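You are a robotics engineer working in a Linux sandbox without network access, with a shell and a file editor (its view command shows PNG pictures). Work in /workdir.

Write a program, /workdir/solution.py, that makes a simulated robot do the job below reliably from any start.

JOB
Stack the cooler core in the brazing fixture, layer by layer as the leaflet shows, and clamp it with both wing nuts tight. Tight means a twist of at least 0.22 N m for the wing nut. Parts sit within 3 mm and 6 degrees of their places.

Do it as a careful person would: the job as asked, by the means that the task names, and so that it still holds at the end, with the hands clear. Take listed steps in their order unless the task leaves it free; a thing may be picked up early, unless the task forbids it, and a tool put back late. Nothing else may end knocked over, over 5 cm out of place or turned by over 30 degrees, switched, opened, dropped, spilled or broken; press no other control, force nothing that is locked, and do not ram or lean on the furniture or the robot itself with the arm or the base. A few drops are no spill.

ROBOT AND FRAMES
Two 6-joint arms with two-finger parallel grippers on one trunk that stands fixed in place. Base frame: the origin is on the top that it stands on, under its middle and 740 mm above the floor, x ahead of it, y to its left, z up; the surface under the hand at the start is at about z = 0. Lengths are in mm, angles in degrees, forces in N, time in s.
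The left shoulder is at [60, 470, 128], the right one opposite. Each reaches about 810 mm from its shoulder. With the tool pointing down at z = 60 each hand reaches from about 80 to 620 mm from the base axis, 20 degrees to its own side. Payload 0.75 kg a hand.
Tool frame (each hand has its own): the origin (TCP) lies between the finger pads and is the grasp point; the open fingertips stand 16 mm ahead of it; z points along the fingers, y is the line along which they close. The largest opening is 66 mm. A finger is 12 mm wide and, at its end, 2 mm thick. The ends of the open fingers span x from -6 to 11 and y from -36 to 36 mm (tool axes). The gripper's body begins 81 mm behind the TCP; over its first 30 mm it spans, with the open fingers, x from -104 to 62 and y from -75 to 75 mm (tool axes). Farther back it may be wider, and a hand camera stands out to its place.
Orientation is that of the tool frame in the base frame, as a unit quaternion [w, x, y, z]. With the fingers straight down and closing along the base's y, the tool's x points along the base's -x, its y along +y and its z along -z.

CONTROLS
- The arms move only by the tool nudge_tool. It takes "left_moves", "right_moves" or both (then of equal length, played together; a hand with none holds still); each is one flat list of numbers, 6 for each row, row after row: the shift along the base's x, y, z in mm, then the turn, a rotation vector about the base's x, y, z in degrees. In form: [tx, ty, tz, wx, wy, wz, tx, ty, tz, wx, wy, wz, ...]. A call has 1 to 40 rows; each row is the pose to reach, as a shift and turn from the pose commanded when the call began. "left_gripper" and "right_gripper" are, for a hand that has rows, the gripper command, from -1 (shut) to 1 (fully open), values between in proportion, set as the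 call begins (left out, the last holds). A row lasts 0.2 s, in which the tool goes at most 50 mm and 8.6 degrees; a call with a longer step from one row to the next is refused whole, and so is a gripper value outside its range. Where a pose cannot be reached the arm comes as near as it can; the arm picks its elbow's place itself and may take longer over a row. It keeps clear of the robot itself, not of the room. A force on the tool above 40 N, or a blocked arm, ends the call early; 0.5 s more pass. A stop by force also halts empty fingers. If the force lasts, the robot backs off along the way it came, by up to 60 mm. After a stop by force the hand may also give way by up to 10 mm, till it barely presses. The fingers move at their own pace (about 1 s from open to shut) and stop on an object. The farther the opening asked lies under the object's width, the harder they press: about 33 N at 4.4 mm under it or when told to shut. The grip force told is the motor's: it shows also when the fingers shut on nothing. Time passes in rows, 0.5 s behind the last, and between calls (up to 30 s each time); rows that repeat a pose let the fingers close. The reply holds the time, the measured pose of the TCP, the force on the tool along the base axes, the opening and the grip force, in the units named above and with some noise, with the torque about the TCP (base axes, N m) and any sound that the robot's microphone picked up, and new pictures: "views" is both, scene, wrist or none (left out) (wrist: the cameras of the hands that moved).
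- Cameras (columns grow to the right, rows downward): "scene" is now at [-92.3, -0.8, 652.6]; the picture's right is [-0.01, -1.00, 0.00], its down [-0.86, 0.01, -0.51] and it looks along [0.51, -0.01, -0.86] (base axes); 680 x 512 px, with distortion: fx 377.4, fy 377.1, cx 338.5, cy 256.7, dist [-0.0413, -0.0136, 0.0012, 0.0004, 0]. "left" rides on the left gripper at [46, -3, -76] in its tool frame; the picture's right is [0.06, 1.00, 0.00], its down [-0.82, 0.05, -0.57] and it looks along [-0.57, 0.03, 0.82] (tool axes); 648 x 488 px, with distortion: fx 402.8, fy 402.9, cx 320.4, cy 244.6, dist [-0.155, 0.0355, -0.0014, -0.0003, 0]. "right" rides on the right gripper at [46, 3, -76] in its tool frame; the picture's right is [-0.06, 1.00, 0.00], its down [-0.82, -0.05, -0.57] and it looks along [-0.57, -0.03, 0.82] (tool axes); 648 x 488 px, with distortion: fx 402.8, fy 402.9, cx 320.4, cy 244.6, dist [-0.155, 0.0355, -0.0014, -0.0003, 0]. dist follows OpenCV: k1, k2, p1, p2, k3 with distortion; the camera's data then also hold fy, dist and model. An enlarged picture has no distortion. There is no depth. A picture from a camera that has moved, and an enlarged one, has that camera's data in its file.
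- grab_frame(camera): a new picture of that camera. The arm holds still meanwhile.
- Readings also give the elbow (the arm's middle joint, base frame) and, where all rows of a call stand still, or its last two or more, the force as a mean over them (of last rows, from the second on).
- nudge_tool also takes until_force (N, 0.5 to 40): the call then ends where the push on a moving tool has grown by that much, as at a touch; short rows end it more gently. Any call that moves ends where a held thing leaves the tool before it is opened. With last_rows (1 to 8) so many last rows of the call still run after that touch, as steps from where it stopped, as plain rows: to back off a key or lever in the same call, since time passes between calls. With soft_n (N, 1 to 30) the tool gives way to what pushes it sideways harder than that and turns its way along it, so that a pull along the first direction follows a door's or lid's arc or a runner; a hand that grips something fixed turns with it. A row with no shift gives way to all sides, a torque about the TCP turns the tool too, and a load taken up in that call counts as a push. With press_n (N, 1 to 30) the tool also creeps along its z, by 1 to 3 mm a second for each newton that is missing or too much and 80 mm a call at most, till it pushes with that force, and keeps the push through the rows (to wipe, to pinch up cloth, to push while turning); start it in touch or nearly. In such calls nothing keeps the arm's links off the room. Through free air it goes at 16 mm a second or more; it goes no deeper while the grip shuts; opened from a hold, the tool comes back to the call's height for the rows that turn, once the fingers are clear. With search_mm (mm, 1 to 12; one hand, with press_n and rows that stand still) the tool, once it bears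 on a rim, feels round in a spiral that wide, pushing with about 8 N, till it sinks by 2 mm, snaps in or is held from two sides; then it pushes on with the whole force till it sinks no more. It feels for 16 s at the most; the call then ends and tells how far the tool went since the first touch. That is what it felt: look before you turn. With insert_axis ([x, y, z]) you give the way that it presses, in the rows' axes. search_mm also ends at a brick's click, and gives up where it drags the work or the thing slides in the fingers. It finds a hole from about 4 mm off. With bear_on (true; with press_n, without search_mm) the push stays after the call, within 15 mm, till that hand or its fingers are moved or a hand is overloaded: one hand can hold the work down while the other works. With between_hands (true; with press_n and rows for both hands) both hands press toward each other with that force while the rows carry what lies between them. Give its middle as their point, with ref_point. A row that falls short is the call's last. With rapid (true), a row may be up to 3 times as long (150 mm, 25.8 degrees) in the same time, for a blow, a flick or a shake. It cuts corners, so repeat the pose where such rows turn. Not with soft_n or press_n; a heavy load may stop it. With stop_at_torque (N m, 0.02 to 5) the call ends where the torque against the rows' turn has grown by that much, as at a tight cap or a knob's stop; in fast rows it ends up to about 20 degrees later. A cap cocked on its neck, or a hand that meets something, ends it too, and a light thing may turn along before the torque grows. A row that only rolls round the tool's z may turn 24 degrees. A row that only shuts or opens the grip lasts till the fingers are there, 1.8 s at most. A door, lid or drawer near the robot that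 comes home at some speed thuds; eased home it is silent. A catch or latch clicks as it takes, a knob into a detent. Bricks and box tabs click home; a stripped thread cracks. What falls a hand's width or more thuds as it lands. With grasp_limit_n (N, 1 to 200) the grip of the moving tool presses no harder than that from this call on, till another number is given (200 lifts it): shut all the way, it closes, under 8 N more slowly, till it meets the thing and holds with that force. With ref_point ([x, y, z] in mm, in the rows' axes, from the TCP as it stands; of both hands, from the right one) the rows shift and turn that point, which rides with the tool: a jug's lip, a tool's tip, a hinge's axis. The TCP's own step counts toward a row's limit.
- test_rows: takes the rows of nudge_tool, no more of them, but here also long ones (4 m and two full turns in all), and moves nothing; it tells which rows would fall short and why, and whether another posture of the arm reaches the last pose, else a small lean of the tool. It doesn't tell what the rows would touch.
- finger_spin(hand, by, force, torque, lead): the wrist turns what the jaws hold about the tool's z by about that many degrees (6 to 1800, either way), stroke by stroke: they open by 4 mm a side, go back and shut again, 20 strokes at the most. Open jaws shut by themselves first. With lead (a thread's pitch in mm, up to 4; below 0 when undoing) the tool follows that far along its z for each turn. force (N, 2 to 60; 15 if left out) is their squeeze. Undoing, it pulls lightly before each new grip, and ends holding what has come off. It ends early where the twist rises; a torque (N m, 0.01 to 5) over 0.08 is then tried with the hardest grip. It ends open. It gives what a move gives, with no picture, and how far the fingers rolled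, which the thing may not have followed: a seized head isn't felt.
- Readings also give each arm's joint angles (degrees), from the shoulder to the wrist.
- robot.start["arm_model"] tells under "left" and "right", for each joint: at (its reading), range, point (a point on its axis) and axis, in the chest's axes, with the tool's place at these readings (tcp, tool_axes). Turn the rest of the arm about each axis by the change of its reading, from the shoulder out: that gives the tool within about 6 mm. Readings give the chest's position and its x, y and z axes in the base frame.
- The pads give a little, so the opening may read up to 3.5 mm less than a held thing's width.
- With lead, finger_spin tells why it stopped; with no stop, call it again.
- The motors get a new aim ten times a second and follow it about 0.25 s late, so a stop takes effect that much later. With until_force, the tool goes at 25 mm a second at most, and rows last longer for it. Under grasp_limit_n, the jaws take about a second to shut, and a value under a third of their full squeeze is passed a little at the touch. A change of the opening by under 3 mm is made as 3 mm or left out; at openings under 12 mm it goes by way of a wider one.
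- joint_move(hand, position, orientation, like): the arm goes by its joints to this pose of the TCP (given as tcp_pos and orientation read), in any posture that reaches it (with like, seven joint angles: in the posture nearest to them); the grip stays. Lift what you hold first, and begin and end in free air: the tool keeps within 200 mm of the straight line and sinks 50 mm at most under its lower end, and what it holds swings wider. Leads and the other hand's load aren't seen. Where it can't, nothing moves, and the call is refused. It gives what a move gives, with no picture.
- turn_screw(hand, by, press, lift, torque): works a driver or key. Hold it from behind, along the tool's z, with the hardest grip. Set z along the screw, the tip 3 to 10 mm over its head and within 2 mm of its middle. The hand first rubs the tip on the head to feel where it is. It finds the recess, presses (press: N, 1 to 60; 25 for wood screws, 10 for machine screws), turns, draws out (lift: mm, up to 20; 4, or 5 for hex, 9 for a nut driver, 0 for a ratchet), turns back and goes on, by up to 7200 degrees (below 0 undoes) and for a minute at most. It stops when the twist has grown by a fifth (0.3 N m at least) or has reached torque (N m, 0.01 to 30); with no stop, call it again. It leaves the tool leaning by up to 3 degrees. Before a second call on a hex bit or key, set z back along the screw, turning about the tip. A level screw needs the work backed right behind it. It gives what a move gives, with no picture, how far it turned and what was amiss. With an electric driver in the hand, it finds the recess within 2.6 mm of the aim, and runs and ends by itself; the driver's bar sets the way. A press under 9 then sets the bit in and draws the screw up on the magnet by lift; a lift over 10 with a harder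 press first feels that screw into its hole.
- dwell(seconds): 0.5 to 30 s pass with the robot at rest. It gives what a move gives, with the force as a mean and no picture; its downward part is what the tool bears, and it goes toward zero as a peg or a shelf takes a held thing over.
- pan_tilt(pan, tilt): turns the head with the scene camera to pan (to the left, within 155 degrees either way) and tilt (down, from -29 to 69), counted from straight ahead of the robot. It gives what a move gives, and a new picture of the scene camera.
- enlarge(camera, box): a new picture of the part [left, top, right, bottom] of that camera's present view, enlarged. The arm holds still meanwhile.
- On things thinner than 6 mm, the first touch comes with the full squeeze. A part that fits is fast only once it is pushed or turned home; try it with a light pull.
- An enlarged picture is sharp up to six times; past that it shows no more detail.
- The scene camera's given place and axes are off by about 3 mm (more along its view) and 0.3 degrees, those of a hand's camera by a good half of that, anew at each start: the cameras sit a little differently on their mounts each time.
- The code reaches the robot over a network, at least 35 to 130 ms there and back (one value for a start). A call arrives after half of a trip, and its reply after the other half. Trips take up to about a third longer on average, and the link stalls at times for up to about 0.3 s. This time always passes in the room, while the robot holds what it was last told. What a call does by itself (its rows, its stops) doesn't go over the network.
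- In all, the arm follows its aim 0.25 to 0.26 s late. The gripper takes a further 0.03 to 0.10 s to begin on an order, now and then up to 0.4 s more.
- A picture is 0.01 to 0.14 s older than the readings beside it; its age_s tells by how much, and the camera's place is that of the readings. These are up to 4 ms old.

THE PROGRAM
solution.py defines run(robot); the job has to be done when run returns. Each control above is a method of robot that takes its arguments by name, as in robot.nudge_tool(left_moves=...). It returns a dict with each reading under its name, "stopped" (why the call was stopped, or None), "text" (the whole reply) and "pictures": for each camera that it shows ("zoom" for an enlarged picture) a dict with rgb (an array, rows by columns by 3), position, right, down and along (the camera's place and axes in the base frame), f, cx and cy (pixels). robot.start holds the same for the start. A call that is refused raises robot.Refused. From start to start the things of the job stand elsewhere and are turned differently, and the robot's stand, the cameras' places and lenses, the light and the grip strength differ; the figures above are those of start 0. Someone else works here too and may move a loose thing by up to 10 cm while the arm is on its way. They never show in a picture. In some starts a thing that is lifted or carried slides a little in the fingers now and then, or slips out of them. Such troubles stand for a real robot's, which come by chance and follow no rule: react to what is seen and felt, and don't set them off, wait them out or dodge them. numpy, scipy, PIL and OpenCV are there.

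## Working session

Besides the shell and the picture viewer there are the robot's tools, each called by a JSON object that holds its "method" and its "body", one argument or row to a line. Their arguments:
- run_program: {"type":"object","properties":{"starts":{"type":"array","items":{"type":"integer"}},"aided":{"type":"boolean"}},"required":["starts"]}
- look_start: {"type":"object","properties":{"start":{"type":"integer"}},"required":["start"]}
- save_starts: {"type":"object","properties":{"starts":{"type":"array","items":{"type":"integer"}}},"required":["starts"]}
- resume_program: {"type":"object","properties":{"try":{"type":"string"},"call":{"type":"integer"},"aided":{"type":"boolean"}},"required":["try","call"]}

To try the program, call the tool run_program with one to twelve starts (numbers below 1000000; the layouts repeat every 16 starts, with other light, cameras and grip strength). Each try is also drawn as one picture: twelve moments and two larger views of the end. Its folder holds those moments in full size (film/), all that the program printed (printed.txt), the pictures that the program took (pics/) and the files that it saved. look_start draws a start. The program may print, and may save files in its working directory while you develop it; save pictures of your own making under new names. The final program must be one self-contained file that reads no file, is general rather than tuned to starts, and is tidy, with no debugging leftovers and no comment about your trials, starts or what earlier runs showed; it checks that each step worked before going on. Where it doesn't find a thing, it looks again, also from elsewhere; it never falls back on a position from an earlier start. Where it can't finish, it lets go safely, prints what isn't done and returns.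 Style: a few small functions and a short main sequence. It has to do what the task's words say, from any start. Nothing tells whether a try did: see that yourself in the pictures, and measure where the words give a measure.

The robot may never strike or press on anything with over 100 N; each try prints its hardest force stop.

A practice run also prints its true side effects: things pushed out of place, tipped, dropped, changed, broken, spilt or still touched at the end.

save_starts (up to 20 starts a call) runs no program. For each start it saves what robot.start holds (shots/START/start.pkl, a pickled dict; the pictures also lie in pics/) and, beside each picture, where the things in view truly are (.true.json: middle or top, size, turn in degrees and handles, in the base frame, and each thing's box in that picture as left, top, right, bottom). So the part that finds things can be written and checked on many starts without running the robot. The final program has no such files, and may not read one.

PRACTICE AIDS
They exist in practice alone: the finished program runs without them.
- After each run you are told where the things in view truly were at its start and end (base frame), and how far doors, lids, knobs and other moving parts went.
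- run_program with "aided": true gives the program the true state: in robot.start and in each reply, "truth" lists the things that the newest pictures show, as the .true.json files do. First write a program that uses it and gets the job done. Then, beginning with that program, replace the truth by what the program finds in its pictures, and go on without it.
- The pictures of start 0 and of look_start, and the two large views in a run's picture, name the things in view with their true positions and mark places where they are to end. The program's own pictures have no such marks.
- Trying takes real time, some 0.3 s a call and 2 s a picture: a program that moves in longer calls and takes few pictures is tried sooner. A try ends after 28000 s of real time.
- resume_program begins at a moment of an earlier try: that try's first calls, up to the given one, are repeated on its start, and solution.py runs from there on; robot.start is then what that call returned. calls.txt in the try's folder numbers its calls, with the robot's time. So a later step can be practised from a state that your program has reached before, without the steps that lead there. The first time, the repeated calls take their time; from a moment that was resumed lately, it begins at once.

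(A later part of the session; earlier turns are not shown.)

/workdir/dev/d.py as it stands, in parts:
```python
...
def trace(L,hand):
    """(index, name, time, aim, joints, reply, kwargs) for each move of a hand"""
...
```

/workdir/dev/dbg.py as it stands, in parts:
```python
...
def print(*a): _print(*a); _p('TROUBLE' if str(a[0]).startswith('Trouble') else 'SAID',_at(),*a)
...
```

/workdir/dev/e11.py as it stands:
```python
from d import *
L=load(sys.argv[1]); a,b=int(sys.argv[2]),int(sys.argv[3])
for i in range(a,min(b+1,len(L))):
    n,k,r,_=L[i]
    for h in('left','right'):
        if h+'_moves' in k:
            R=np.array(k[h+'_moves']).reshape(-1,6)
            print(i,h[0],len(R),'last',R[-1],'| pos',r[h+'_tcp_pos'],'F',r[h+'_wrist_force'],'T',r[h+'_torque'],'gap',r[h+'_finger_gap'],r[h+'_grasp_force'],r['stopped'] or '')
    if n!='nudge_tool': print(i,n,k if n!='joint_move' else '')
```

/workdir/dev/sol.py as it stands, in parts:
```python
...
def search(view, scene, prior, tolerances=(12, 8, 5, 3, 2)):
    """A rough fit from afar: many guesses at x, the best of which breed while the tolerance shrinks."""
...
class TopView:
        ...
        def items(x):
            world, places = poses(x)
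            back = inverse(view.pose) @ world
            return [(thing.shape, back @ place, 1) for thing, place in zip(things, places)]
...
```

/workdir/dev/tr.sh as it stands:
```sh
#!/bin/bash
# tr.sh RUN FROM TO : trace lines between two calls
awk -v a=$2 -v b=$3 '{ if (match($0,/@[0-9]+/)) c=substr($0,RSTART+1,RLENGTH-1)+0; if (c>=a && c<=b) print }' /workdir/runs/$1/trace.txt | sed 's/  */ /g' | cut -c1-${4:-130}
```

```bash
cd /workdir/runs; for d in 029_* 032_* 035_*; do echo "$d: $(grep -c ' take ' $d/trace.txt) takes; $(grep TROUBLE $d/trace.txt | sed 's/TROUBLE //; s/Trouble: the //; s/ out of the \(.\).* hand./\1/' | cut -c1-60 | tr '\n' '|')"; done
```

```text
029_start100: 19 takes; @90 t195 thick plate was dropped for practice.|@159 t338 short bar was dropped for practice.|@239 t522 wide fin was dropped for practice.|@305 t655 short bar was dropped for practice.|@376 t804 thin sheet was dropped for practice.|@438 t929 long bar was dropped for practice.|@506 t1061 narrow fin was dropped for practice.|@572 t1200 long bar was dropped for practice.|@639 t1333 long bar does not lie in its place.|@665 t1418 long bar is not where it was.|@697 t1520 long bar is not where it was.|
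029_start101: 17 takes; @94 t195 thick plate was dropped for practice.|@168 t332 short bar was dropped for practice.|@236 t463 wide fin was dropped for practice.|@323 t669 short bar was dropped for practice.|@350 t725 short bar is not where it was.|@379 t786 short bar is not where it was.|@459 t941 thin sheet was dropped for practice.|@504 t1029 long bar was dropped for practice.|@574 t1171 narrow fin was dropped for practice.|@604 t1231 left arm was stopped: stopped in row 4 (left hand|@663 t1346 narrow fin does not lie in its place.|@683 t1386 Trouble: no arm can bring the narrow fin to its p|
029_start102: 4 takes; @91 t190 thick plate was dropped for practice.|@124 t288 right hand met something 4 mm too early.|@160 t394 right hand met something 4 mm too early.|@196 t502 right hand met something 4 mm too early.|
029_start103: 4 takes; @92 t194 thick plate was dropped for practice.|@122 t288 jaws closed to 0 mm on the thick plate.|@157 t394 jaws closed to 61 mm on the thick plate.|@190 t494 left arm was stopped: stopped in row 6 (left hand)|
032_start66: 18 takes; 
032_start67: 21 takes; @174 t355 wide fin slippedl|@836 t1712 Trouble: a wing nut does not show on its stud.|@855 t1740 Trouble: a wing nut does not show on its stud.|@874 t1767 Trouble: a wing nut does not show on its stud.|@892 t1794 Trouble: a wing nut does not show on its stud.|@910 t1820 Trouble: a wing nut does not show on its stud.|@928 t1846 Trouble: a wing nut does not show on its stud.|
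032_start69: 19 takes; 
032_start70: 11 takes; @337 t464 thin sheet slippedr|@876 t961 Trouble: no arm can bring the wide fin to its plac|@883 t961 Trouble: no arm can bring the wide fin to its plac|@890 t961 Trouble: no arm can bring the wide fin to its plac|@897 t961 Trouble: no arm can bring the wide fin to its plac|@904 t961 Trouble: no arm can bring the wide fin to its plac|@911 t961 Trouble: no arm can bring the wide fin to its plac|
032_start74: 20 takes; @292 t570 narrow fin is not where it was.|@701 t1273 left hand met something 24 mm too early.|@782 t1419 Trouble: a wing nut does not show on its stud.|@1345 t2665 Trouble: a wing nut does not get tight.|@1438 t2907 Trouble: a wing nut does not get tight.|@1529 t3148 Trouble: a wing nut does not get tight.|@1621 t3389 Trouble: a wing nut does not get tight.|@1712 t3630 Trouble: a wing nut does not get tight.|
032_start76: 22 takes; @169 t345 wide fin slippedl|@259 t533 thin sheet slippedr|@415 t863 left hand met something 5 mm too early.|
032_start78: 24 takes; @365 t759 thin sheet slippedr|@404 t853 thin sheet slippedr|@457 t973 thin sheet slippedr|@669 t1421 left hand met something 6 mm too early.|@705 t1499 graphite block slippedl|
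032_start79: 20 takes; 
035_start208: 23 takes; @89 t193 thick plate slippedr|@123 t270 thick plate slippedr|@606 t1267 left hand met something 6 mm too early.|
035_start209: 23 takes; @117 t256 short bar is not where it was.|@247 t506 thin sheet slippedr|@588 t1190 right hand met something 7 mm too early.|@743 t1492 right hand met something 15 mm too early.|
035_start210: 18 takes; @526 t1060 thick plate slippedr|
035_start211: 21 takes; @491 t995 left hand met something 7 mm too early.|
035_start212: 25 takes; @247 t508 long bar slippedl|@385 t790 left hand met something 5 mm too early.|@438 t894 left hand met something 5 mm too early.|@621 t1233 wide fin does not come to rest over its place.|@629 t1240 wide fin slippedl|@706 t1395 left hand met something 6 mm too early.|@753 t1476 left hand met something 6 mm too early.|
035_start213: 25 takes; @341 t697 left hand met something 4 mm too early.|@552 t1103 left hand met something 6 mm too early.|@766 t1497 wing nut does not show between the fingers.|@813 t1572 right hand met something 15 mm too early.|@854 t1639 wing nut does not show between the fingers.|@904 t1722 wing nut slippedr|
035_start214: 20 takes; 
035_start215: 21 takes; @124 t265 short bar is not where it was.|@571 t1152 left hand met something 6 mm too early.|@614 t1231 left hand met something 6 mm too early.|
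035_start216: 19 takes; 
035_start217: 22 takes; @86 t191 thick plate slippedr|@150 t332 short bar is not where it was.|@269 t561 thin sheet slippedr|
035_start218: 26 takes; @214 t430 thin sheet slippedr|@318 t636 narrow fin is not where it was.|@602 t1170 right hand met something 16 mm too early.|@766 t1476 right hand met something 15 mm too early.|@800 t1532 wing nut slippedr|@848 t1617 right arm was stopped: stopped in row 4 (right ha|@885 t1707 right arm was stopped: stopped in row 3 (right ha|@925 t1797 right arm was stopped: stopped in row 4 (right ha|@961 t1889 right arm was stopped: stopped in row 4 (right ha|
035_start219: 23 takes; @183 t383 short bar is not where it was.|@241 t506 thin sheet slippedr|@282 t608 thin sheet slippedr|@320 t697 thin sheet slippedl|@361 t792 jaws closed to 18 mm on the thin sheet.|@401 t884 jaws closed to 25 mm on the thin sheet.|@700 t1487 right hand met something 6 mm too early.|@742 t1559 right hand met something 6 mm too early.|@787 t1638 right hand met something 7 mm too early.|@837 t1723 right hand met something 6 mm too early.|@887 t1807 right hand met something 6 mm too early.|@931 t1884 right hand met something 8 mm too early.|
```

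```bash
cd /workdir/dev; ./tr.sh 035_start219 228 325 150 | grep -v "fit" | head -70; python3 e11.py 035_start219 234 242
```

```text
== thin sheet @229 t478
 take right thin sheet [ 188.5 -227.8 12. ] yaw 94 hold [ 0. 0. -3.] lean 0 cost 0.0 to [213. 23.1 33.8] @229 t478
 lower z39 [-0.2 0.9 0.4 0.3 -0.1 0.2] @233
 top 13.4
 lower z9 [ 0.4 0.5 0.8 0.2 -0.1 0.2] @236
 trim z10 [ 0.4 0.5 -0. 0.2 -0.1 0.2] @236
 took gap 53.5 force 10.2 @237 t494
 @241 nudge_tool stopped: stopped in row 8 (right hand): the held thing left the tool; the commanded pose is now the measured one stopped in row 8 (ri
TROUBLE @241 t506 Trouble: the thin sheet slipped out of the right hand.
 hunt thin sheet [207.5 -27.7 46.7] ypr [-38.7 -0.3 -48.5] @249 t519
 hunt thin sheet [207.3 -27.7 47.3] ypr [-38.9 -0.1 -48.5] @256 t541
 tracked thin sheet [207.8 -27.8 46.7] ypr [-39. 0. -47.9] @256 t541
survey @267 t571 missing []
== thin sheet @267 t571
 take right thin sheet [207.5 -28.3 46.2] yaw 141 hold [60. 0. -0.] lean 35 cost 90.8 to [ 188.3 -228.4 12. ] @267 t571
 lower z76 [-1.1 0. -0.1 0. -0.2 0.2] @271
 top 48.3
 lower z47 [-0.6 1.9 5.1 0.9 0.2 -0. ] @276
 trim z52 [-0.9 0.7 0.8 0.4 0.1 -0. ] @279
 took gap 53.5 force 9.7 @280 t604
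 @282 nudge_tool stopped: stopped in row 6 (right hand): the held thing left the tool; the commanded pose is now the measured one stopped in row 6 (ri
TROUBLE @282 t608 Trouble: the thin sheet slipped out of the right hand.
 hunt thin sheet [121.1 -61.6 12.8] ypr [139.8 0. 0. ] @290 t620
 hunt thin sheet [118.1 -60.3 9.8] ypr [-40.3 -3.1 10.3] @297 t643
 tracked thin sheet [118.3 -59.8 8.2] ypr [-40.5 -3.1 9.5] @297 t643
survey @308 t671 missing []
== thin sheet @308 t671
 take left thin sheet [118.4 -59.7 7.5] yaw -40 hold [ 0. 0. -3.] lean 0 cost 0.0 to [213. 23.1 33.8] @309 t671
 lower z35 [ 0.5 0. -2.3 0.2 0.1 0.1] @314
 top 8.6
 lower z4 [-0.9 -1. 1.5 -0.2 0.1 -0. ] @317
 trim z6 [-0.2 -0.9 0.4 -0.2 -0.2 0. ] @318
 took gap 52.9 force 9.7 @319 t695
 @320 nudge_tool stopped: stopped in row 7 (left hand): the held thing left the tool; the commanded pose is now the measured one stopped in row 7 (lef
TROUBLE @320 t697 Trouble: the thin sheet slipped out of the left hand.
234 grab_frame {'camera': 'right'}
235 r 5 last [  0.26   0.32 -12.    -0.01  -0.05  -0.03] | pos [183.3, -229.3, 42.8] F [2.1, 1.0, -1.0] T [-0.01, -0.03, 0.0] gap 64.1 0.1 
236 r 8 last [  0.37  -0.14 -17.94  -0.07  -0.05  -0.13] | pos [183.8, -229.7, 25.7] F [1.4, 1.8, 1.0] T [-0.16, 0.09, -0.03] gap 64.1 0.1 
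237 r 2 last [0. 0. 0. 0. 0. 0.] | pos [183.8, -229.7, 25.7] F [1.6, 1.8, -0.2] T [-0.01, 0.03, 0.0] gap 53.5 10.2 
238 r 8 last [-0.18  0.41 31.    0.27 -0.05  0.36] | pos [183.9, -228.5, 55.2] F [0.9, 0.4, -2.8] T [0.11, -0.06, -0.03] gap 53.5 10.0 
239 r 10 last [-1.25 -0.26 84.54  0.11  0.29  0.51] | pos [182.5, -228.4, 139.8] F [-0.7, 0.3, -1.9] T [0.05, -0.07, 0.02] gap 53.5 9.3 
240 r 20 last [ 27.03 119.    22.24  -2.74   1.59 -84.78] | pos [210.0, -110.6, 162.3] F [-2.6, -7.5, -3.1] T [0.15, -0.01, 0.01] gap 53.5 10.2 
241 r 20 last [  0.67 120.25 -20.09  -3.34   0.92 -97.57] | pos [214.3, -49.4, 158.6] F [-1.2, -4.4, -2.2] T [0.18, 0.02, -0.03] gap 32.8 0.1 stopped in row 8 (right hand): the held thing left the tool; the commanded pose is now the measured one
242 r 2 last [0. 0. 0. 0. 0. 0.] | pos [214.4, -49.6, 158.7] F [-1.8, -3.8, -1.4] T [0.13, -0.02, -0.03] gap 43.7 0.0 
```

```bash
cd /workdir/dev; for a in "035_start208 89" "035_start208 123" "035_start217 86" "035_start217 269" "035_start209 247" "035_start218 214" "035_start210 526"; do set -- $a; echo "#### $1 $2"; ./tr.sh $1 $(($2-13)) $2 150 | grep -E "take|top|lower|trim|took" | tail -6; python3 e11.py $1 $(($2-2)) $2 | cut -c1-200; grep -A4 "TROUBLE @$2 " ../runs/$1/trace.txt | grep tracked; done
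```

```text
#### 035_start208 89
 lower z40 [-0.5 0.5 1.1 -0. -0. -0.1] @83
 top 15.8
 lower z9 [-0.1 -0.8 -0.6 -0. 0.2 -0.1] @86
 trim z9 [-0.1 -0.8 -0.6 -0. 0.2 -0.1] @86
 took gap 53.5 force 24.1 @87 t189
 @89 nudge_tool stopped: stopped in row 5 (right hand): the held thing left the tool; the commanded pose is now the measured one stopped in row 5 (rig
87 r 2 last [0. 0. 0. 0. 0. 0.] | pos [246.0, -160.0, 24.6] F [0.9, 0.4, 1.4] T [-0.3, 0.08, -0.07] gap 53.5 24.1 
88 r 8 last [-0.53 -0.48 31.18  0.15 -0.   -0.15] | pos [245.5, -159.1, 54.7] F [1.0, 1.3, -1.8] T [-0.09, 0.0, 0.0] gap 53.5 24.3 
89 r 10 last [-2.1  -1.23 85.82  0.08  0.16  0.51] | pos [244.6, -159.5, 127.0] F [1.3, 2.6, 1.0] T [-0.14, 0.06, 0.02] gap 0.0 18.6 stopped in row 5 (right hand): the held thing left the tool; the co
  tracked thick plate [ 254.3 -162.    13.6] ypr [89.2 -0.   0. ] @103 t222
#### 035_start208 123
 lower z40 [ 0. 0.7 1.6 0.4 -0.1 0. ] @118
 top 16.1
 lower z10 [0.4 0.7 0.6 0.2 0. 0.1] @121
 trim z10 [ 0.4 0.7 -0. 0.2 0. 0.1] @121
 took gap 53.5 force 23.8 @122 t268
 @123 nudge_tool stopped: stopped in row 6 (right hand): the held thing left the tool; the commanded pose is now the measured one stopped in row 6 (ri
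121 r 8 last [  0.18   0.11 -18.72  -0.16  -0.03  -0.09] | pos [246.7, -157.6, 25.7] F [-0.3, -0.1, -0.9] T [0.07, -0.05, 0.02] gap 65.6 0.1 
122 r 2 last [0. 0. 0. 0. 0. 0.] | pos [246.7, -157.6, 25.7] F [-1.0, -0.2, -0.5] T [0.06, -0.05, 0.03] gap 53.5 23.8 
123 r 8 last [ 0.14  0.72 32.05  0.45  0.01  0.19] | pos [246.8, -157.5, 56.9] F [0.9, 3.0, 1.2] T [-0.16, 0.04, 0.02] gap 0.0 13.8 stopped in row 6 (right hand): the held thing left the tool; the com
  tracked thick plate [ 254.4 -162.2   13.8] ypr [89. -0.  0.] @138 t302
#### 035_start217 86
 lower z40 [ 0.6 -0.3 -0.4 -0.1 0.1 -0.1] @80
 top 16.2
 lower z10 [ 0.1 0.5 -0.6 0. 0. -0.1] @83
 trim z10 [ 0.1 0.5 -0.6 0. 0. -0.1] @83
 took gap 53.6 force 24.6 @84 t187
 @86 nudge_tool stopped: stopped in row 5 (right hand): the held thing left the tool; the commanded pose is now the measured one stopped in row 5 (rig
84 r 2 last [0. 0. 0. 0. 0. 0.] | pos [252.4, -167.1, 25.1] F [-0.7, -0.6, -0.5] T [0.17, -0.13, 0.03] gap 53.6 24.6 
85 r 8 last [ 0.18  0.05 30.93  0.09 -0.1  -0.15] | pos [252.4, -167.2, 54.2] F [-0.1, -0.3, -2.0] T [0.22, -0.06, 0.02] gap 53.6 25.3 
86 r 10 last [-1.06 -2.27 86.13  0.09 -0.04 -0.31] | pos [251.8, -167.5, 132.2] F [0.3, 2.4, 1.5] T [-0.14, 0.01, 0.0] gap 0.0 17.8 stopped in row 5 (right hand): the held thing left the tool; the com
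  tracked thick plate [ 247.8 -162.8   14. ] ypr [89.1 -0.   0. ] @100 t222
#### 035_start217 269
 lower z39 [-0.5 -0.2 0. -0.1 -0.1 0.1] @258
 top 13.7
 lower z10 [-0.6 -0.3 -0.5 -0.1 0.1 -0. ] @261
 trim z10 [-0.6 -0.3 -0.5 -0.1 0.1 -0. ] @261
 took gap 53.2 force 11.8 @262 t542
 @269 nudge_tool stopped: stopped in row 6 (right hand): the held thing left the tool; the commanded pose is now the measured one stopped in row 6 (ri
267 r 5 last [ 1.77 -1.68 10.04  0.9  -0.48 -0.32] | pos [264.8, 46.7, 138.5] F [4.5, 9.7, 2.8] T [-0.18, 0.13, -0.01] gap 53.2 12.1 
268 grab_frame {'camera': 'right'}
269 r 6 last [  0.98  11.29 -25.28   0.09  -0.11   0.05] | pos [266.5, 56.8, 114.3] F [1.1, 2.5, 0.8] T [-0.22, -0.02, 0.0] gap 44.5 0.1 stopped in row 6 (right hand): the held thing left the tool; th
  tracked thin sheet [259.4  74.   27.7] ypr [89.7  0.  -0. ] @285 t599
#### 035_start209 247
 lower z39 [ 0.1 0.8 1.7 0.2 -0.2 -0.1] @240
 top 13.7
 lower z9 [-0.9 -0.2 0.7 0. 0.1 -0.2] @244
 trim z10 [-0.9 -0.2 -0. 0. 0.1 -0.2] @244
 took gap 53.3 force 9.2 @245 t501
 @247 nudge_tool stopped: stopped in row 7 (right hand): the held thing left the tool; the commanded pose is now the measured one stopped in row 7 (ri
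245 r 2 last [0. 0. 0. 0. 0. 0.] | pos [280.5, -204.1, 24.8] F [3.3, 2.8, 2.9] T [-0.2, 0.21, -0.02] gap 53.3 9.2 
246 r 8 last [-0.41 -0.59 30.65  0.07 -0.21 -0.21] | pos [279.2, -205.0, 52.7] F [-0.1, -0.9, -2.4] T [0.13, -0.06, 0.02] gap 53.3 9.8 
247 r 10 last [-1.51 -2.09 85.53 -0.26 -0.07 -0.66] | pos [278.7, -205.3, 139.1] F [0.5, -0.2, 1.8] T [-0.17, 0.05, 0.02] gap 24.5 0.1 stopped in row 7 (right hand): the held thing left the tool; the 
  tracked thin sheet [ 283.4 -218.1   12.6] ypr [90.1  0.   0. ] @261 t536
#### 035_start218 214
 lower z39 [ 0.2 0.6 0.2 -0.1 0.1 -0.3] @209
 top 13.4
 lower z9 [-0.3 0.6 0.7 0. 0.1 -0.2] @212
 trim z10 [-0.3 0.6 -0. 0. 0.1 -0.2] @212
 took gap 53.5 force 10.1 @213 t428
 @214 nudge_tool stopped: stopped in row 8 (right hand): the held thing left the tool; the commanded pose is now the measured one stopped in row 8 (ri
212 r 8 last [  0.15   0.53 -17.77   0.03   0.01  -0.08] | pos [225.2, -144.1, 24.8] F [-1.4, -0.1, -1.2] T [0.06, 0.0, -0.03] gap 64.0 0.0 
213 r 2 last [0. 0. 0. 0. 0. 0.] | pos [225.3, -143.9, 24.8] F [0.3, 1.9, 0.4] T [-0.24, 0.06, 0.03] gap 53.5 10.1 
214 r 8 last [-0.38  0.28 31.14  0.11 -0.02  0.11] | pos [225.6, -141.8, 56.5] F [0.6, -0.7, 0.4] T [-0.08, 0.06, -0.01] gap 38.5 0.1 stopped in row 8 (right hand): the held thing left the tool; the c
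  tracked thin sheet [ 223.7 -144.2   12.4] ypr [-92.1   0.   -0. ] @230 t464
#### 035_start210 526
 lower z8 [-0.9 0.2 -0.6 -0.2 0.1 -0. ] @513
 trim z8 [-0.9 0.2 -0.6 -0.2 0.1 -0. ] @513
 took gap 53.4 force 24.8 @514 t1036
 trim z105 [-0.4 0. 1.1 0.2 -0.4 -0.1] @522
 trim z105 [-0. -0.1 -0.6 -0.3 0.3 0.4] @525
 @526 nudge_tool stopped: stopped in row 14 (right hand): the held thing left the tool; the commanded pose is now the measured one stopped in row 14 (
524 enlarge {'camera': 'scene', 'box': [290, 229, 420, 327]}
525 r 5 last [-1.13 -1.59 -0.55 -0.07  0.15  0.06] | pos [256.1, -33.2, 122.6] F [-1.4, -3.3, -4.6] T [0.15, -0.15, 0.01] gap 53.4 25.0 
526 r 14 last [  1.1    1.28 -50.9    0.07  -0.19  -0.39] | pos [255.4, -32.4, 74.3] F [1.2, 1.8, 0.6] T [-0.12, 0.0, -0.02] gap 25.0 0.1 stopped in row 14 (right hand): the held thing left the tool; 
  tracked thick plate [261.9 -29.6  52.6] ypr [90.   0.6  1.1] @542 t1098
```

```bash
cd /workdir/runs; python3 - <<'E'
import glob,re,numpy as np,collections
D=collections.defaultdict(list)
for f in sorted(glob.glob('03[25]_*/trace.txt')):
    first=False
    for l in open(f):
        if l.startswith(' take'): first=True
        m=re.search(r'check_grip/hand (.*?) q .* x \[(.*)\]',l)
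        if m and first:
            first=False
            x=np.array(m.group(2).split(),float); D[m.group(1)].append((f[:12],x))
for k,v in D.items():
    X=np.array([x for _,x in v]); print(k,len(X),'med',np.median(X,0).round(1),'mad',(np.median(np.abs(X-np.median(X,0)),0)*1.5).round(1))
    for f,x in v:
        d=x-np.median(X,0)
        if abs(d[0])>3 or abs(d[2])>2 or abs(d[4])>3: print('    ',f,x)
E
```

```text
thick plate 40 med [ 0.2 -0.1 -0.2 -0.  -0.2  0. ] mad [0.9 0.2 0.5 0.1 0.3 0.2]
     035_start210 [ 0.7 -0.1 -7.3  0.  -0.8 -0. ]
short bar 88 med [-0.1 -0.1  0.3  0.1  0.  -0.1] mad [0.5 0.2 0.4 0.2 1.  0.2]
     032_start67/ [-0.4 -0.1  0.7 -0.   4.4  0.1]
     032_start69/ [-0.2 -0.1  0.4  0.   3.8  0. ]
     032_start70/ [-0.6  0.  -0.5  0.   4.2  0.1]
     035_start208 [-0.4 -0.1  0.3  0.1  4.2 -0.1]
     035_start208 [-0.4 -0.   0.1 -0.1  4.9  0.1]
     035_start208 [ 0.9 -0.1  0.3 -0.1  3.6  0.1]
     035_start213 [-0.1  0.1  0.1 -0.   3.9  0.1]
thin sheet 40 med [ 0.3  0.  -0.1 -0.1 -0.1 -0.1] mad [0.8 0.2 0.3 0.2 0.2 0.2]
     035_start210 [ 0.2 -0.  -4.   0.  -0.2 -0.1]
long bar 44 med [-0.5  0.   0.3  0.   0.   0. ] mad [1.4 0.1 1.  0.  0.4 0.2]
graphite block 22 med [-0.2 -0.1  0.6  0.   0.   0. ] mad [0.8 0.2 1.  0.2 0.2 0.2]
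     032_start76/ [ 0.  -0.3 -4.  -0.1 -0.3 -0.1]
     035_start208 [-0.2 -0.  -2.7 -0.1 -0.4 -0.1]
pressure bar 19 med [-0.9 -0.1  0.5  0.  -0.3  0.1] mad [0.7 0.2 0.8 0.  0.4 0.2]
wing nut 39 med [ 0.   0.   0.6  0.  -0.1  0. ] mad [0.8 0.2 1.  0.2 0.8 0.2]
     035_start213 [ 5.5  0.4  1.3 -0.1  1.8  0. ]
```

```bash
cd /workdir/dev; ./tr.sh 035_start219 320 470 150 | grep -v "fit" | head -70; grep -h -A3 "thin sheet slipped\|thin sheet was dropped" ../runs/0[23]*/trace.txt | grep tracked
```

```text
 @320 nudge_tool stopped: stopped in row 7 (left hand): the held thing left the tool; the commanded pose is now the measured one stopped in row 7 (lef
TROUBLE @320 t697 Trouble: the thin sheet slipped out of the left hand.
 hunt thin sheet [120. -61.5 12.7] ypr [-40.5 0. 0. ] @331 t717
 hunt thin sheet [117.9 -60.3 9.5] ypr [138.9 2.7 -10.6] @338 t738
 tracked thin sheet [117.9 -60. 7.6] ypr [138.8 3.2 -9.9] @338 t738
survey @349 t763 missing []
== thin sheet @349 t763
 take left thin sheet [118. -59.9 6.8] yaw -41 hold [ 0. 0. -3.] lean 0 cost 0.0 to [213. 23.1 33.8] @350 t763
 lower z34 [ 0.4 0.2 -0.3 -0.1 -0.3 0.1] @355
 top 8.3
 lower z4 [-0.3 -0.8 2.7 -0.3 0. -0.1] @360
 trim z7 [-0.3 -0.8 -0. -0.3 0. -0.1] @360
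TROUBLE @361 t792 Trouble: the jaws closed to 18 mm on the thin sheet.
 hunt thin sheet [128.8 -47.4 12.7] ypr [-41.2 0. 0. ] @370 t810
 hunt thin sheet [127. -46.5 10.5] ypr [-41.1 -3.1 11.9] @377 t831
 tracked thin sheet [127.1 -46.1 9.1] ypr [-41.2 -3. 11.2] @377 t831
survey @388 t854 missing []
== thin sheet @388 t854
 take left thin sheet [127.3 -46. 8.3] yaw -41 hold [ 0. 0. -3.] lean 0 cost 0.0 to [213. 23.1 33.8] @389 t854
 lower z35 [-0.1 0.3 -2. 0.2 0.1 -0.3] @394
 top 8.7
 lower z4 [-1.2 -0.6 2.6 -0.5 0.2 -0.2] @399
 trim z7 [-0.7 -0.2 0.3 -0.5 -0.1 -0.3] @400
TROUBLE @401 t884 Trouble: the jaws closed to 25 mm on the thin sheet.
 hunt thin sheet [134. -37.3 12.6] ypr [131.1 0. 0. ] @410 t902
 hunt thin sheet [134.3 -37.5 9.7] ypr [131.5 3.9 -6.5] @417 t923
 tracked thin sheet [134.4 -37.4 9.2] ypr [131.3 4.4 -5.2] @417 t923
survey @428 t948 missing []
== thin sheet @428 t948
 take left thin sheet [134.4 -37.4 8.5] yaw -49 hold [-10. 0. -3.] lean 0 cost 0.7 to [213. 23.1 33.8] @433 t948
 lower z35 [ -0.2 3.6 -11.7 1.6 0.1 -0.2] @438
 top 9.7
 lower z4 [ 0.6 0.9 0.7 0.2 -0.1 -0.2] @441
 trim z5 [ 0.5 0.7 0.4 0.1 -0.1 -0.2] @443
 took gap 53.5 force 9.9 @444 t974
 trim z99 [ 1. 0. 0.5 -0.1 -0.3 0.2] @453
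 trim z100 [ 0. -0.3 0.7 -0. 0.1 0.1] @457
 lower z27 [ 0.5 0.6 0.7 0.1 -0. -0.2] @458
== long bar @467 t1015
 take left long bar [564.1 337.7 0. ] yaw -23 hold [0. 0. 4.5] lean 0 cost 0.0 to [234.5 23.2 32.2] @467 t1015
```

View /workdir/start0/pics/000_scene.png

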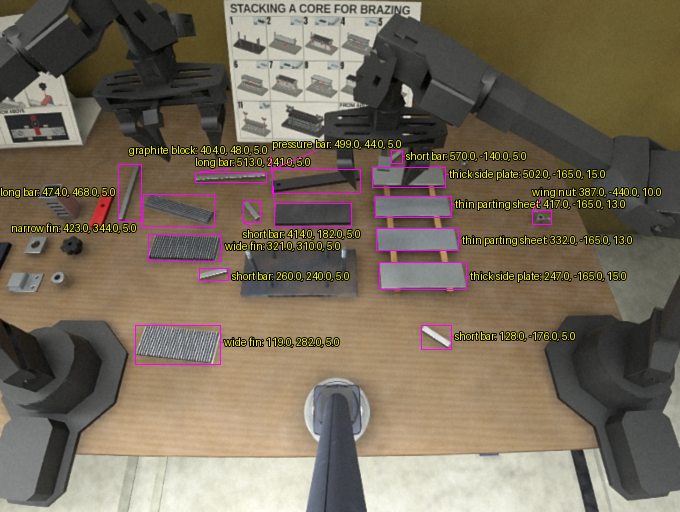

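```bash
cd /workdir/runs; grep -H "tracked thin sheet\|tracked thick" 0[23]*/trace.txt | sed 's/  */ /g' | cut -c1-140
```

```text
029_start100/trace.txt: tracked thick plate [ 142.2 -147.9 13.9] ypr [-94.2 -0. 0.1] @102 t220
029_start100/trace.txt: tracked thin sheet [ 226. -153.8 12.9] ypr [-94.7 -0. 0.2] @388 t828
029_start101/trace.txt: tracked thick plate [ 308.6 -261.4 13.5] ypr [-95.2 0.1 -0.3] @106 t218
029_start101/trace.txt: tracked thin sheet [259.6 -30.2 27.6] ypr [90.1 0.1 0. ] @473 t972
029_start102/trace.txt: tracked thick plate [275.5 -90.2 1.9] ypr [-159.8 0.4 -0.9] @103 t216
029_start102/trace.txt: tracked thick plate [275.1 -90.3 1.9] ypr [-159.9 0.1 -0.7] @139 t323
029_start102/trace.txt: tracked thick plate [274.9 -90.4 1.8] ypr [-159.9 -0.1 -0.8] @175 t429
029_start103/trace.txt: tracked thick plate [272.8 80.9 14.3] ypr [174. -0.1 0.7] @104 t221
029_start103/trace.txt: tracked thick plate [270.4 103.1 14.5] ypr [ 0.3 0.2 -0.7] @136 t319
029_start103/trace.txt: tracked thick plate [271.9 100.7 14.3] ypr [-0.4 0. -0.5] @172 t426
032_start70/trace.txt: tracked thin sheet [ 342.2 -197.6 12.2] ypr [88.3 0. -0. ] @352 t496
032_start76/trace.txt: tracked thin sheet [ 318.4 -163.8 12.5] ypr [-93.9 0. 0. ] @275 t566
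032_start78/trace.txt: tracked thin sheet [ 319.5 -101.4 0.9] ypr [17.9 -0. 0. ] @381 t793
032_start78/trace.txt: tracked thin sheet [331.8 -98.8 0.9] ypr [-163.1 0. -0. ] @421 t892
032_start78/trace.txt: tracked thin sheet [264.5 69. 39.3] ypr [-90.3 -0.9 -0.2] @475 t1013
035_start208/trace.txt: tracked thick plate [ 254.3 -162. 13.6] ypr [89.2 -0. 0. ] @103 t222
035_start208/trace.txt: tracked thick plate [ 254.4 -162.2 13.8] ypr [89. -0. 0.] @138 t302
035_start209/trace.txt: tracked thin sheet [ 283.4 -218.1 12.6] ypr [90.1 0. 0. ] @261 t536
035_start210/trace.txt: tracked thick plate [261.9 -29.6 52.6] ypr [90. 0.6 1.1] @542 t1098
035_start217/trace.txt: tracked thick plate [ 247.8 -162.8 14. ] ypr [89.1 -0. 0. ] @100 t222
035_start217/trace.txt: tracked thin sheet [259.4 74. 27.7] ypr [89.7 0. -0. ] @285 t599
035_start218/trace.txt: tracked thin sheet [ 223.7 -144.2 12.4] ypr [-92.1 0. -0. ] @230 t464
035_start219/trace.txt: tracked thin sheet [207.8 -27.8 46.7] ypr [-39. 0. -47.9] @256 t541
035_start219/trace.txt: tracked thin sheet [118.3 -59.8 8.2] ypr [-40.5 -3.1 9.5] @297 t643
035_start219/trace.txt: tracked thin sheet [117.9 -60. 7.6] ypr [138.8 3.2 -9.9] @338 t738
035_start219/trace.txt: tracked thin sheet [127.1 -46.1 9.1] ypr [-41.2 -3. 11.2] @377 t831
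035_start219/trace.txt: tracked thin sheet [134.4 -37.4 9.2] ypr [131.3 4.4 -5.2] @417 t923
```

```bash
cd /workdir/runs; ls 035_start208 | grep -v "^fit\|^state" ; cat 035_start208/printed.txt | tail -5; ls 035_start213 | grep state; grep -h "stack_part/head" 035_start2{08,16}/trace.txt | sed 's/  */ /g' | cut -c1-120
```

```text
calls.txt
film
film.png
log.pkl
pics
printed.txt
solution.py
trace.txt
Trouble: the thick plate slipped out of the right hand.
Trouble: the thick plate slipped out of the right hand.
Trouble: the left hand met something 6 mm too early.
The core is stacked and both wing nuts are tight.
calls 940 real 1757 s
state_end_1120.z
state_graphiteblock_644.z
state_hunt_912.z
state_longbar_243.z
state_longbar_299.z
state_longbar_362.z
state_narrowfin_274.z
state_nut_718.z
state_nut_753.z
state_nut_790.z
state_nut_838.z
state_nut_876.z
state_nut_935.z
state_pressurebar_675.z
state_shortbar_115.z
state_shortbar_177.z
state_shortbar_438.z
state_shortbar_498.z
state_shortbar_574.z
state_thickplate_606.z
state_thickplate_84.z
state_thinsheet_209.z
state_thinsheet_405.z
state_tighten_1031.z
state_tighten_1091.z
state_tighten_964.z
state_trouble_341.z
state_trouble_552.z
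state_trouble_766.z
state_trouble_813.z
state_trouble_854.z
state_trouble_904.z
state_widefin_150.z
state_widefin_471.z
 fit 35 @184 stack_part/head thick plate q 0.91/213 s 0.88 x [ 0.1 0. -0.7 -1.8 -0.2 -0.2]
 fit 36 @184 stack_part/head thick plate q 0.94/203 s 0.92 x [ 0.1 -0.3 -0.6 -0.4 -0.2 -0.2]
 fit 43 @218 stack_part/head short bar q 1.00/59 s 0.99 x [ 0. -0. -0. 0.1 0. 0.2]
 fin 47 @249 stack_part/head wide fin True [-0.4 0.4 0. 0. 0. -0.5]
 fit 53 @280 stack_part/head short bar q 0.99/82 s 0.97 x [-0. 0.1 0. -0. -0.3 -0.5]
 fit 59 @314 stack_part/head thin sheet q 0.79/215 s 0.72 x [-0.9 -0. -0.5 -1. -0.1 -0.3]
 fit 60 @314 stack_part/head thin sheet q 0.82/214 s 0.76 x [-0.9 0. -0.6 -1.1 -0. -0.3]
 fit 66 @344 stack_part/head long bar q 1.00/196 s 0.99 x [ 0.9 -0.3 0.1 -0.1 0. 0.1]
 fin 70 @368 stack_part/head narrow fin True [-1. -0.3 0. 0. 0. 0. ]
 fit 76 @407 stack_part/head long bar q 0.98/186 s 0.92 x [-0. -0.7 -0. -0.3 0. 0. ]
 fit 82 @440 stack_part/head thin sheet q 0.99/217 s 0.95 x [-0.7 -0.4 -0.1 0.9 -0. -0.3]
 fit 88 @469 stack_part/head short bar q 0.97/61 s 0.96 x [-1.8 0.2 0.1 0.1 0. -0. ]
 fin 92 @496 stack_part/head wide fin True [0. 0. 0. 0. 0. 0.]
 fit 100 @552 stack_part/head short bar q 1.00/84 s 0.99 x [ 0.3 0.5 0. -0.2 -0.3 -0.1]
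 fit 106 @585 stack_part/head thick plate q 1.00/225 s 1.00 x [-0.2 -0.5 -1. -0.5 -0.4 -0.2]
 fit 117 @660 stack_part/head graphite block q 1.00/237 s 0.99 x [ 0.5 -0.9 -0.2 -0.3 -0.3 -0. ]
 fit 125 @703 stack_part/head pressure bar q 0.93/283 s 0.93 x [ 0.8 0.2 -0.5 -0.3 0.1 -0.1]
 fit 29 @109 stack_part/head thick plate q 0.97/214 s 0.96 x [ 0.2 -0.1 -0.8 -0.2 -0.1 -0. ]
 fit 30 @109 stack_part/head thick plate q 1.00/187 s 1.00 x [ 0.2 -0.1 -0.8 -0.2 -0. 0. ]
 fit 38 @142 stack_part/head short bar q 1.00/83 s 0.99 x [ 0.5 0.2 0. 0.1 0.4 -0.3]
 fin 42 @170 stack_part/head wide fin True [0.4 0.8 0. 0. 0. 0. ]
 fit 48 @209 stack_part/head short bar q 1.00/82 s 0.99 x [ 0.7 1.3 0.2 0. -0.3 -0.6]
 fit 54 @242 stack_part/head thin sheet q 0.87/216 s 0.83 x [ 0.3 -0.4 0.1 0.2 0.1 0.1]
 fit 55 @242 stack_part/head thin sheet q 1.00/216 s 1.00 x [ 0.3 0. 0. -1.2 0.1 0.1]
 fit 61 @272 stack_part/head long bar q 1.00/196 s 0.99 x [-0.4 0.6 0.1 0. -0.1 0.2]
 fin 66 @305 stack_part/head narrow fin True [-0.6 0.6 0. 0. 0. 0. ]
 fit 76 @366 stack_part/head long bar q 1.00/189 s 0.99 x [ 2.5 0.8 0.1 0.2 -0.1 0.3]
 fit 82 @401 stack_part/head thin sheet q 0.97/219 s 0.96 x [ 0.6 -0.2 0.1 0.1 0.1 0.5]
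 fit 89 @430 stack_part/head short bar q 0.99/85 s 0.98 x [-0. 0.1 0.1 0.1 0.5 -0. ]
 fin 93 @459 stack_part/head wide fin True [0.4 0.8 0. 0. 0. 0. ]
 fit 100 @493 stack_part/head short bar q 0.99/85 s 0.98 x [ 0.2 0.9 0.1 -0. -0.4 0.2]
 fit 108 @534 stack_part/head thick plate q 0.99/228 s 0.98 x [ 0. -0.6 0.5 -0.6 0.1 0. ]
 fit 114 @569 stack_part/head graphite block q 0.99/239 s 0.96 x [-0.3 -0.4 -0. -0.1 0.3 0.3]
 fit 122 @618 stack_part/head pressure bar q 1.00/278 s 1.00 x [ 0.7 -0. -0.6 0.1 -0. 0. ]
```

```bash
cd /workdir/dev; ./tr.sh 035_start216 305 367 150; echo; for d in ../runs/03[25]_*; do grep "stack_part/head long bar" $d/trace.txt | sed 's/.*x \[ *//' | awk '{printf "%s ", $1}'; echo -n "| "; done; echo; for d in ../runs/03[25]_*; do grep "stack_part/head short bar" $d/trace.txt | sed 's/.*x \[ *//' | awk '{printf "%s ", $2}'; echo -n "| "; done
```

```text
 fin 66 @305 stack_part/head narrow fin True [-0.6 0.6 0. 0. 0. 0. ]
== long bar @305 t638
 lower z54 [ 0.1 0.9 -1.5 0.2 -0. 0.1] @308
 lower z34 [ 0.5 -0.4 -0.6 -0.1 0.1 0. ] @310
 lower z34 [-0.2 0.8 -0.3 -0.1 0.1 0.1] @311
 lower z34 [-2.8 0.1 2. -0.1 0.3 -0.1] @312
 lower z36 [ 0.8 0.8 -1.8 0. 0.2 -0. ] @313
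 take left long bar [560.6 215.9 0. ] yaw 117 hold [10. 0. 4.9] lean 5 cost 0.9 to [241.1 18.5 32.4] @315 t669
 fit 67 @317 take_bearings q 0.85/135 s 0.82 x [-0.5 0.4 -0.3 0. -0. -0. ]
 lower z35 [ 1.2 0.8 1.4 -0.1 0. 0.1] @318
 fit 68 @319 look_at/hand long bar q 1.00/148 s 0.94 x [ 1.6 1.6 -0.5 0.1 0. -0.2]
 top 9.5
 lower z4 [ 1. 1.3 1.9 0.1 -0. 0.1] @321
 trim z6 [1.3 0.6 1.6 0. 0. 0.1] @324
 took gap 8.9 force 28.2 @325 t688
 fit 69 @331 check_grip/hand long bar q 1.00/98 s 0.95 x [ 1.5 0.1 0.5 -0. 0.9 -0.4]
 trim z107 [ 0. 0.4 1. -0.3 0.2 -0. ] @332
 fit 70 @333 check_grip/hand long bar q 1.00/98 s 0.95 x [ 1.2 0. 0.5 -0. 1.1 0. ]
 fit 71 @334 check_aim/head long bar q 0.99/122 s 0.93 x [-2.8 0. -0.3 -0.2 -2.4 0. ]
 trim z106 [ 1.3 -1.4 -0.5 0.3 -0.3 0.1] @338
 fit 72 @339 check_grip/hand long bar q 1.00/96 s 0.95 x [ 0.8 -0. -0.1 0. 0.9 0.1]
 fit 73 @340 check_aim/head long bar q 1.00/118 s 0.99 x [-0.7 0.1 0.2 -0.1 -0.8 0. ]
 trim z106 [-0. -0.4 1.1 0.3 0.1 -0. ] @342
 fit 74 @343 check_grip/hand long bar q 1.00/96 s 0.95 x [ 1.4 -0.2 -0.2 0. 1.5 -0.1]
 fit 75 @344 check_aim/head long bar q 0.98/120 s 0.87 x [-1.4 0.1 -0. -0.1 -1.6 0. ]
 trim z106 [ 0.7 -0.3 2.1 -0.1 0. -0.1] @348
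 lower z51 [ 1.4 -2.1 1.7 -0.6 -0.3 -0. ] @349
 trim z51 [ 1.4 -0.6 1.4 -0.2 0.1 0. ] @352
 lower z48 [ 1. -2. 1.7 -0.5 -0.2 0.1] @353
 lower z39 [ 0.5 -0.7 1.1 -0.2 -0.2 -0. ] @354
 trim z39 [ 0.2 -1.3 1.8 -0.2 0. 0.1] @357
 fit 76 @366 stack_part/head long bar q 1.00/189 s 0.99 x [ 2.5 0.8 0.1 0.2 -0.1 0.3]
== thin sheet @366 t761
 take right thin sheet [ 403.7 -229.1 12. ] yaw 88 hold [ 0. 0. -3.] lean 0 cost 0.0 to [262.3 18.4 45.4] @366 t761

-0.8 0.7 | 0.1 -0.4 | 0.7 2.4 | -0.5 1.8 | 0.6 0.2 | 0.5 -0.5 | 0.6 1.2 | -0.2 0.1 | 0.9 -0. | 0.2 -0. | 1.1 -1.1 | -0.3 -0.3 | -0.6 -0.3 | 0.3 -0.3 | -0.7 0.1 | 0.7 -0.2 | -0.4 2.5 | -0.5 -0.5 | 0.9 0.8 | 0.3 0. | 
1.3 -0.2 0.9 0.3 | 0.5 -0.2 0.4 -0.1 | 0.4 0.6 -0.4 -0.5 | 0.8 -0.4 -0.1 | 1.2 0.9 -0.6 -0.7 | 0.6 0.1 0.1 1. | 0.7 -0.3 0.5 -0. | -0.1 0.3 0.5 0.2 | -0. 0.1 0.2 0.5 | 0.3 1.1 0.2 -0.8 | 0.4 -0.6 -0.7 0.5 0.4 | 1.1 0.4 1.6 0.7 | -0.2 0.4 -1.4 1.1 | 0.5 1.2 0.5 -0.5 | 0.8 1. 0.4 0. | 0. 0.1 -0.7 1.1 | 0.2 1.3 0.1 0.9 | 1. 1.6 0.4 1.4 | -0.4 -0.8 0. -0.4 | 0.7 -0.5 0.3 | 
```

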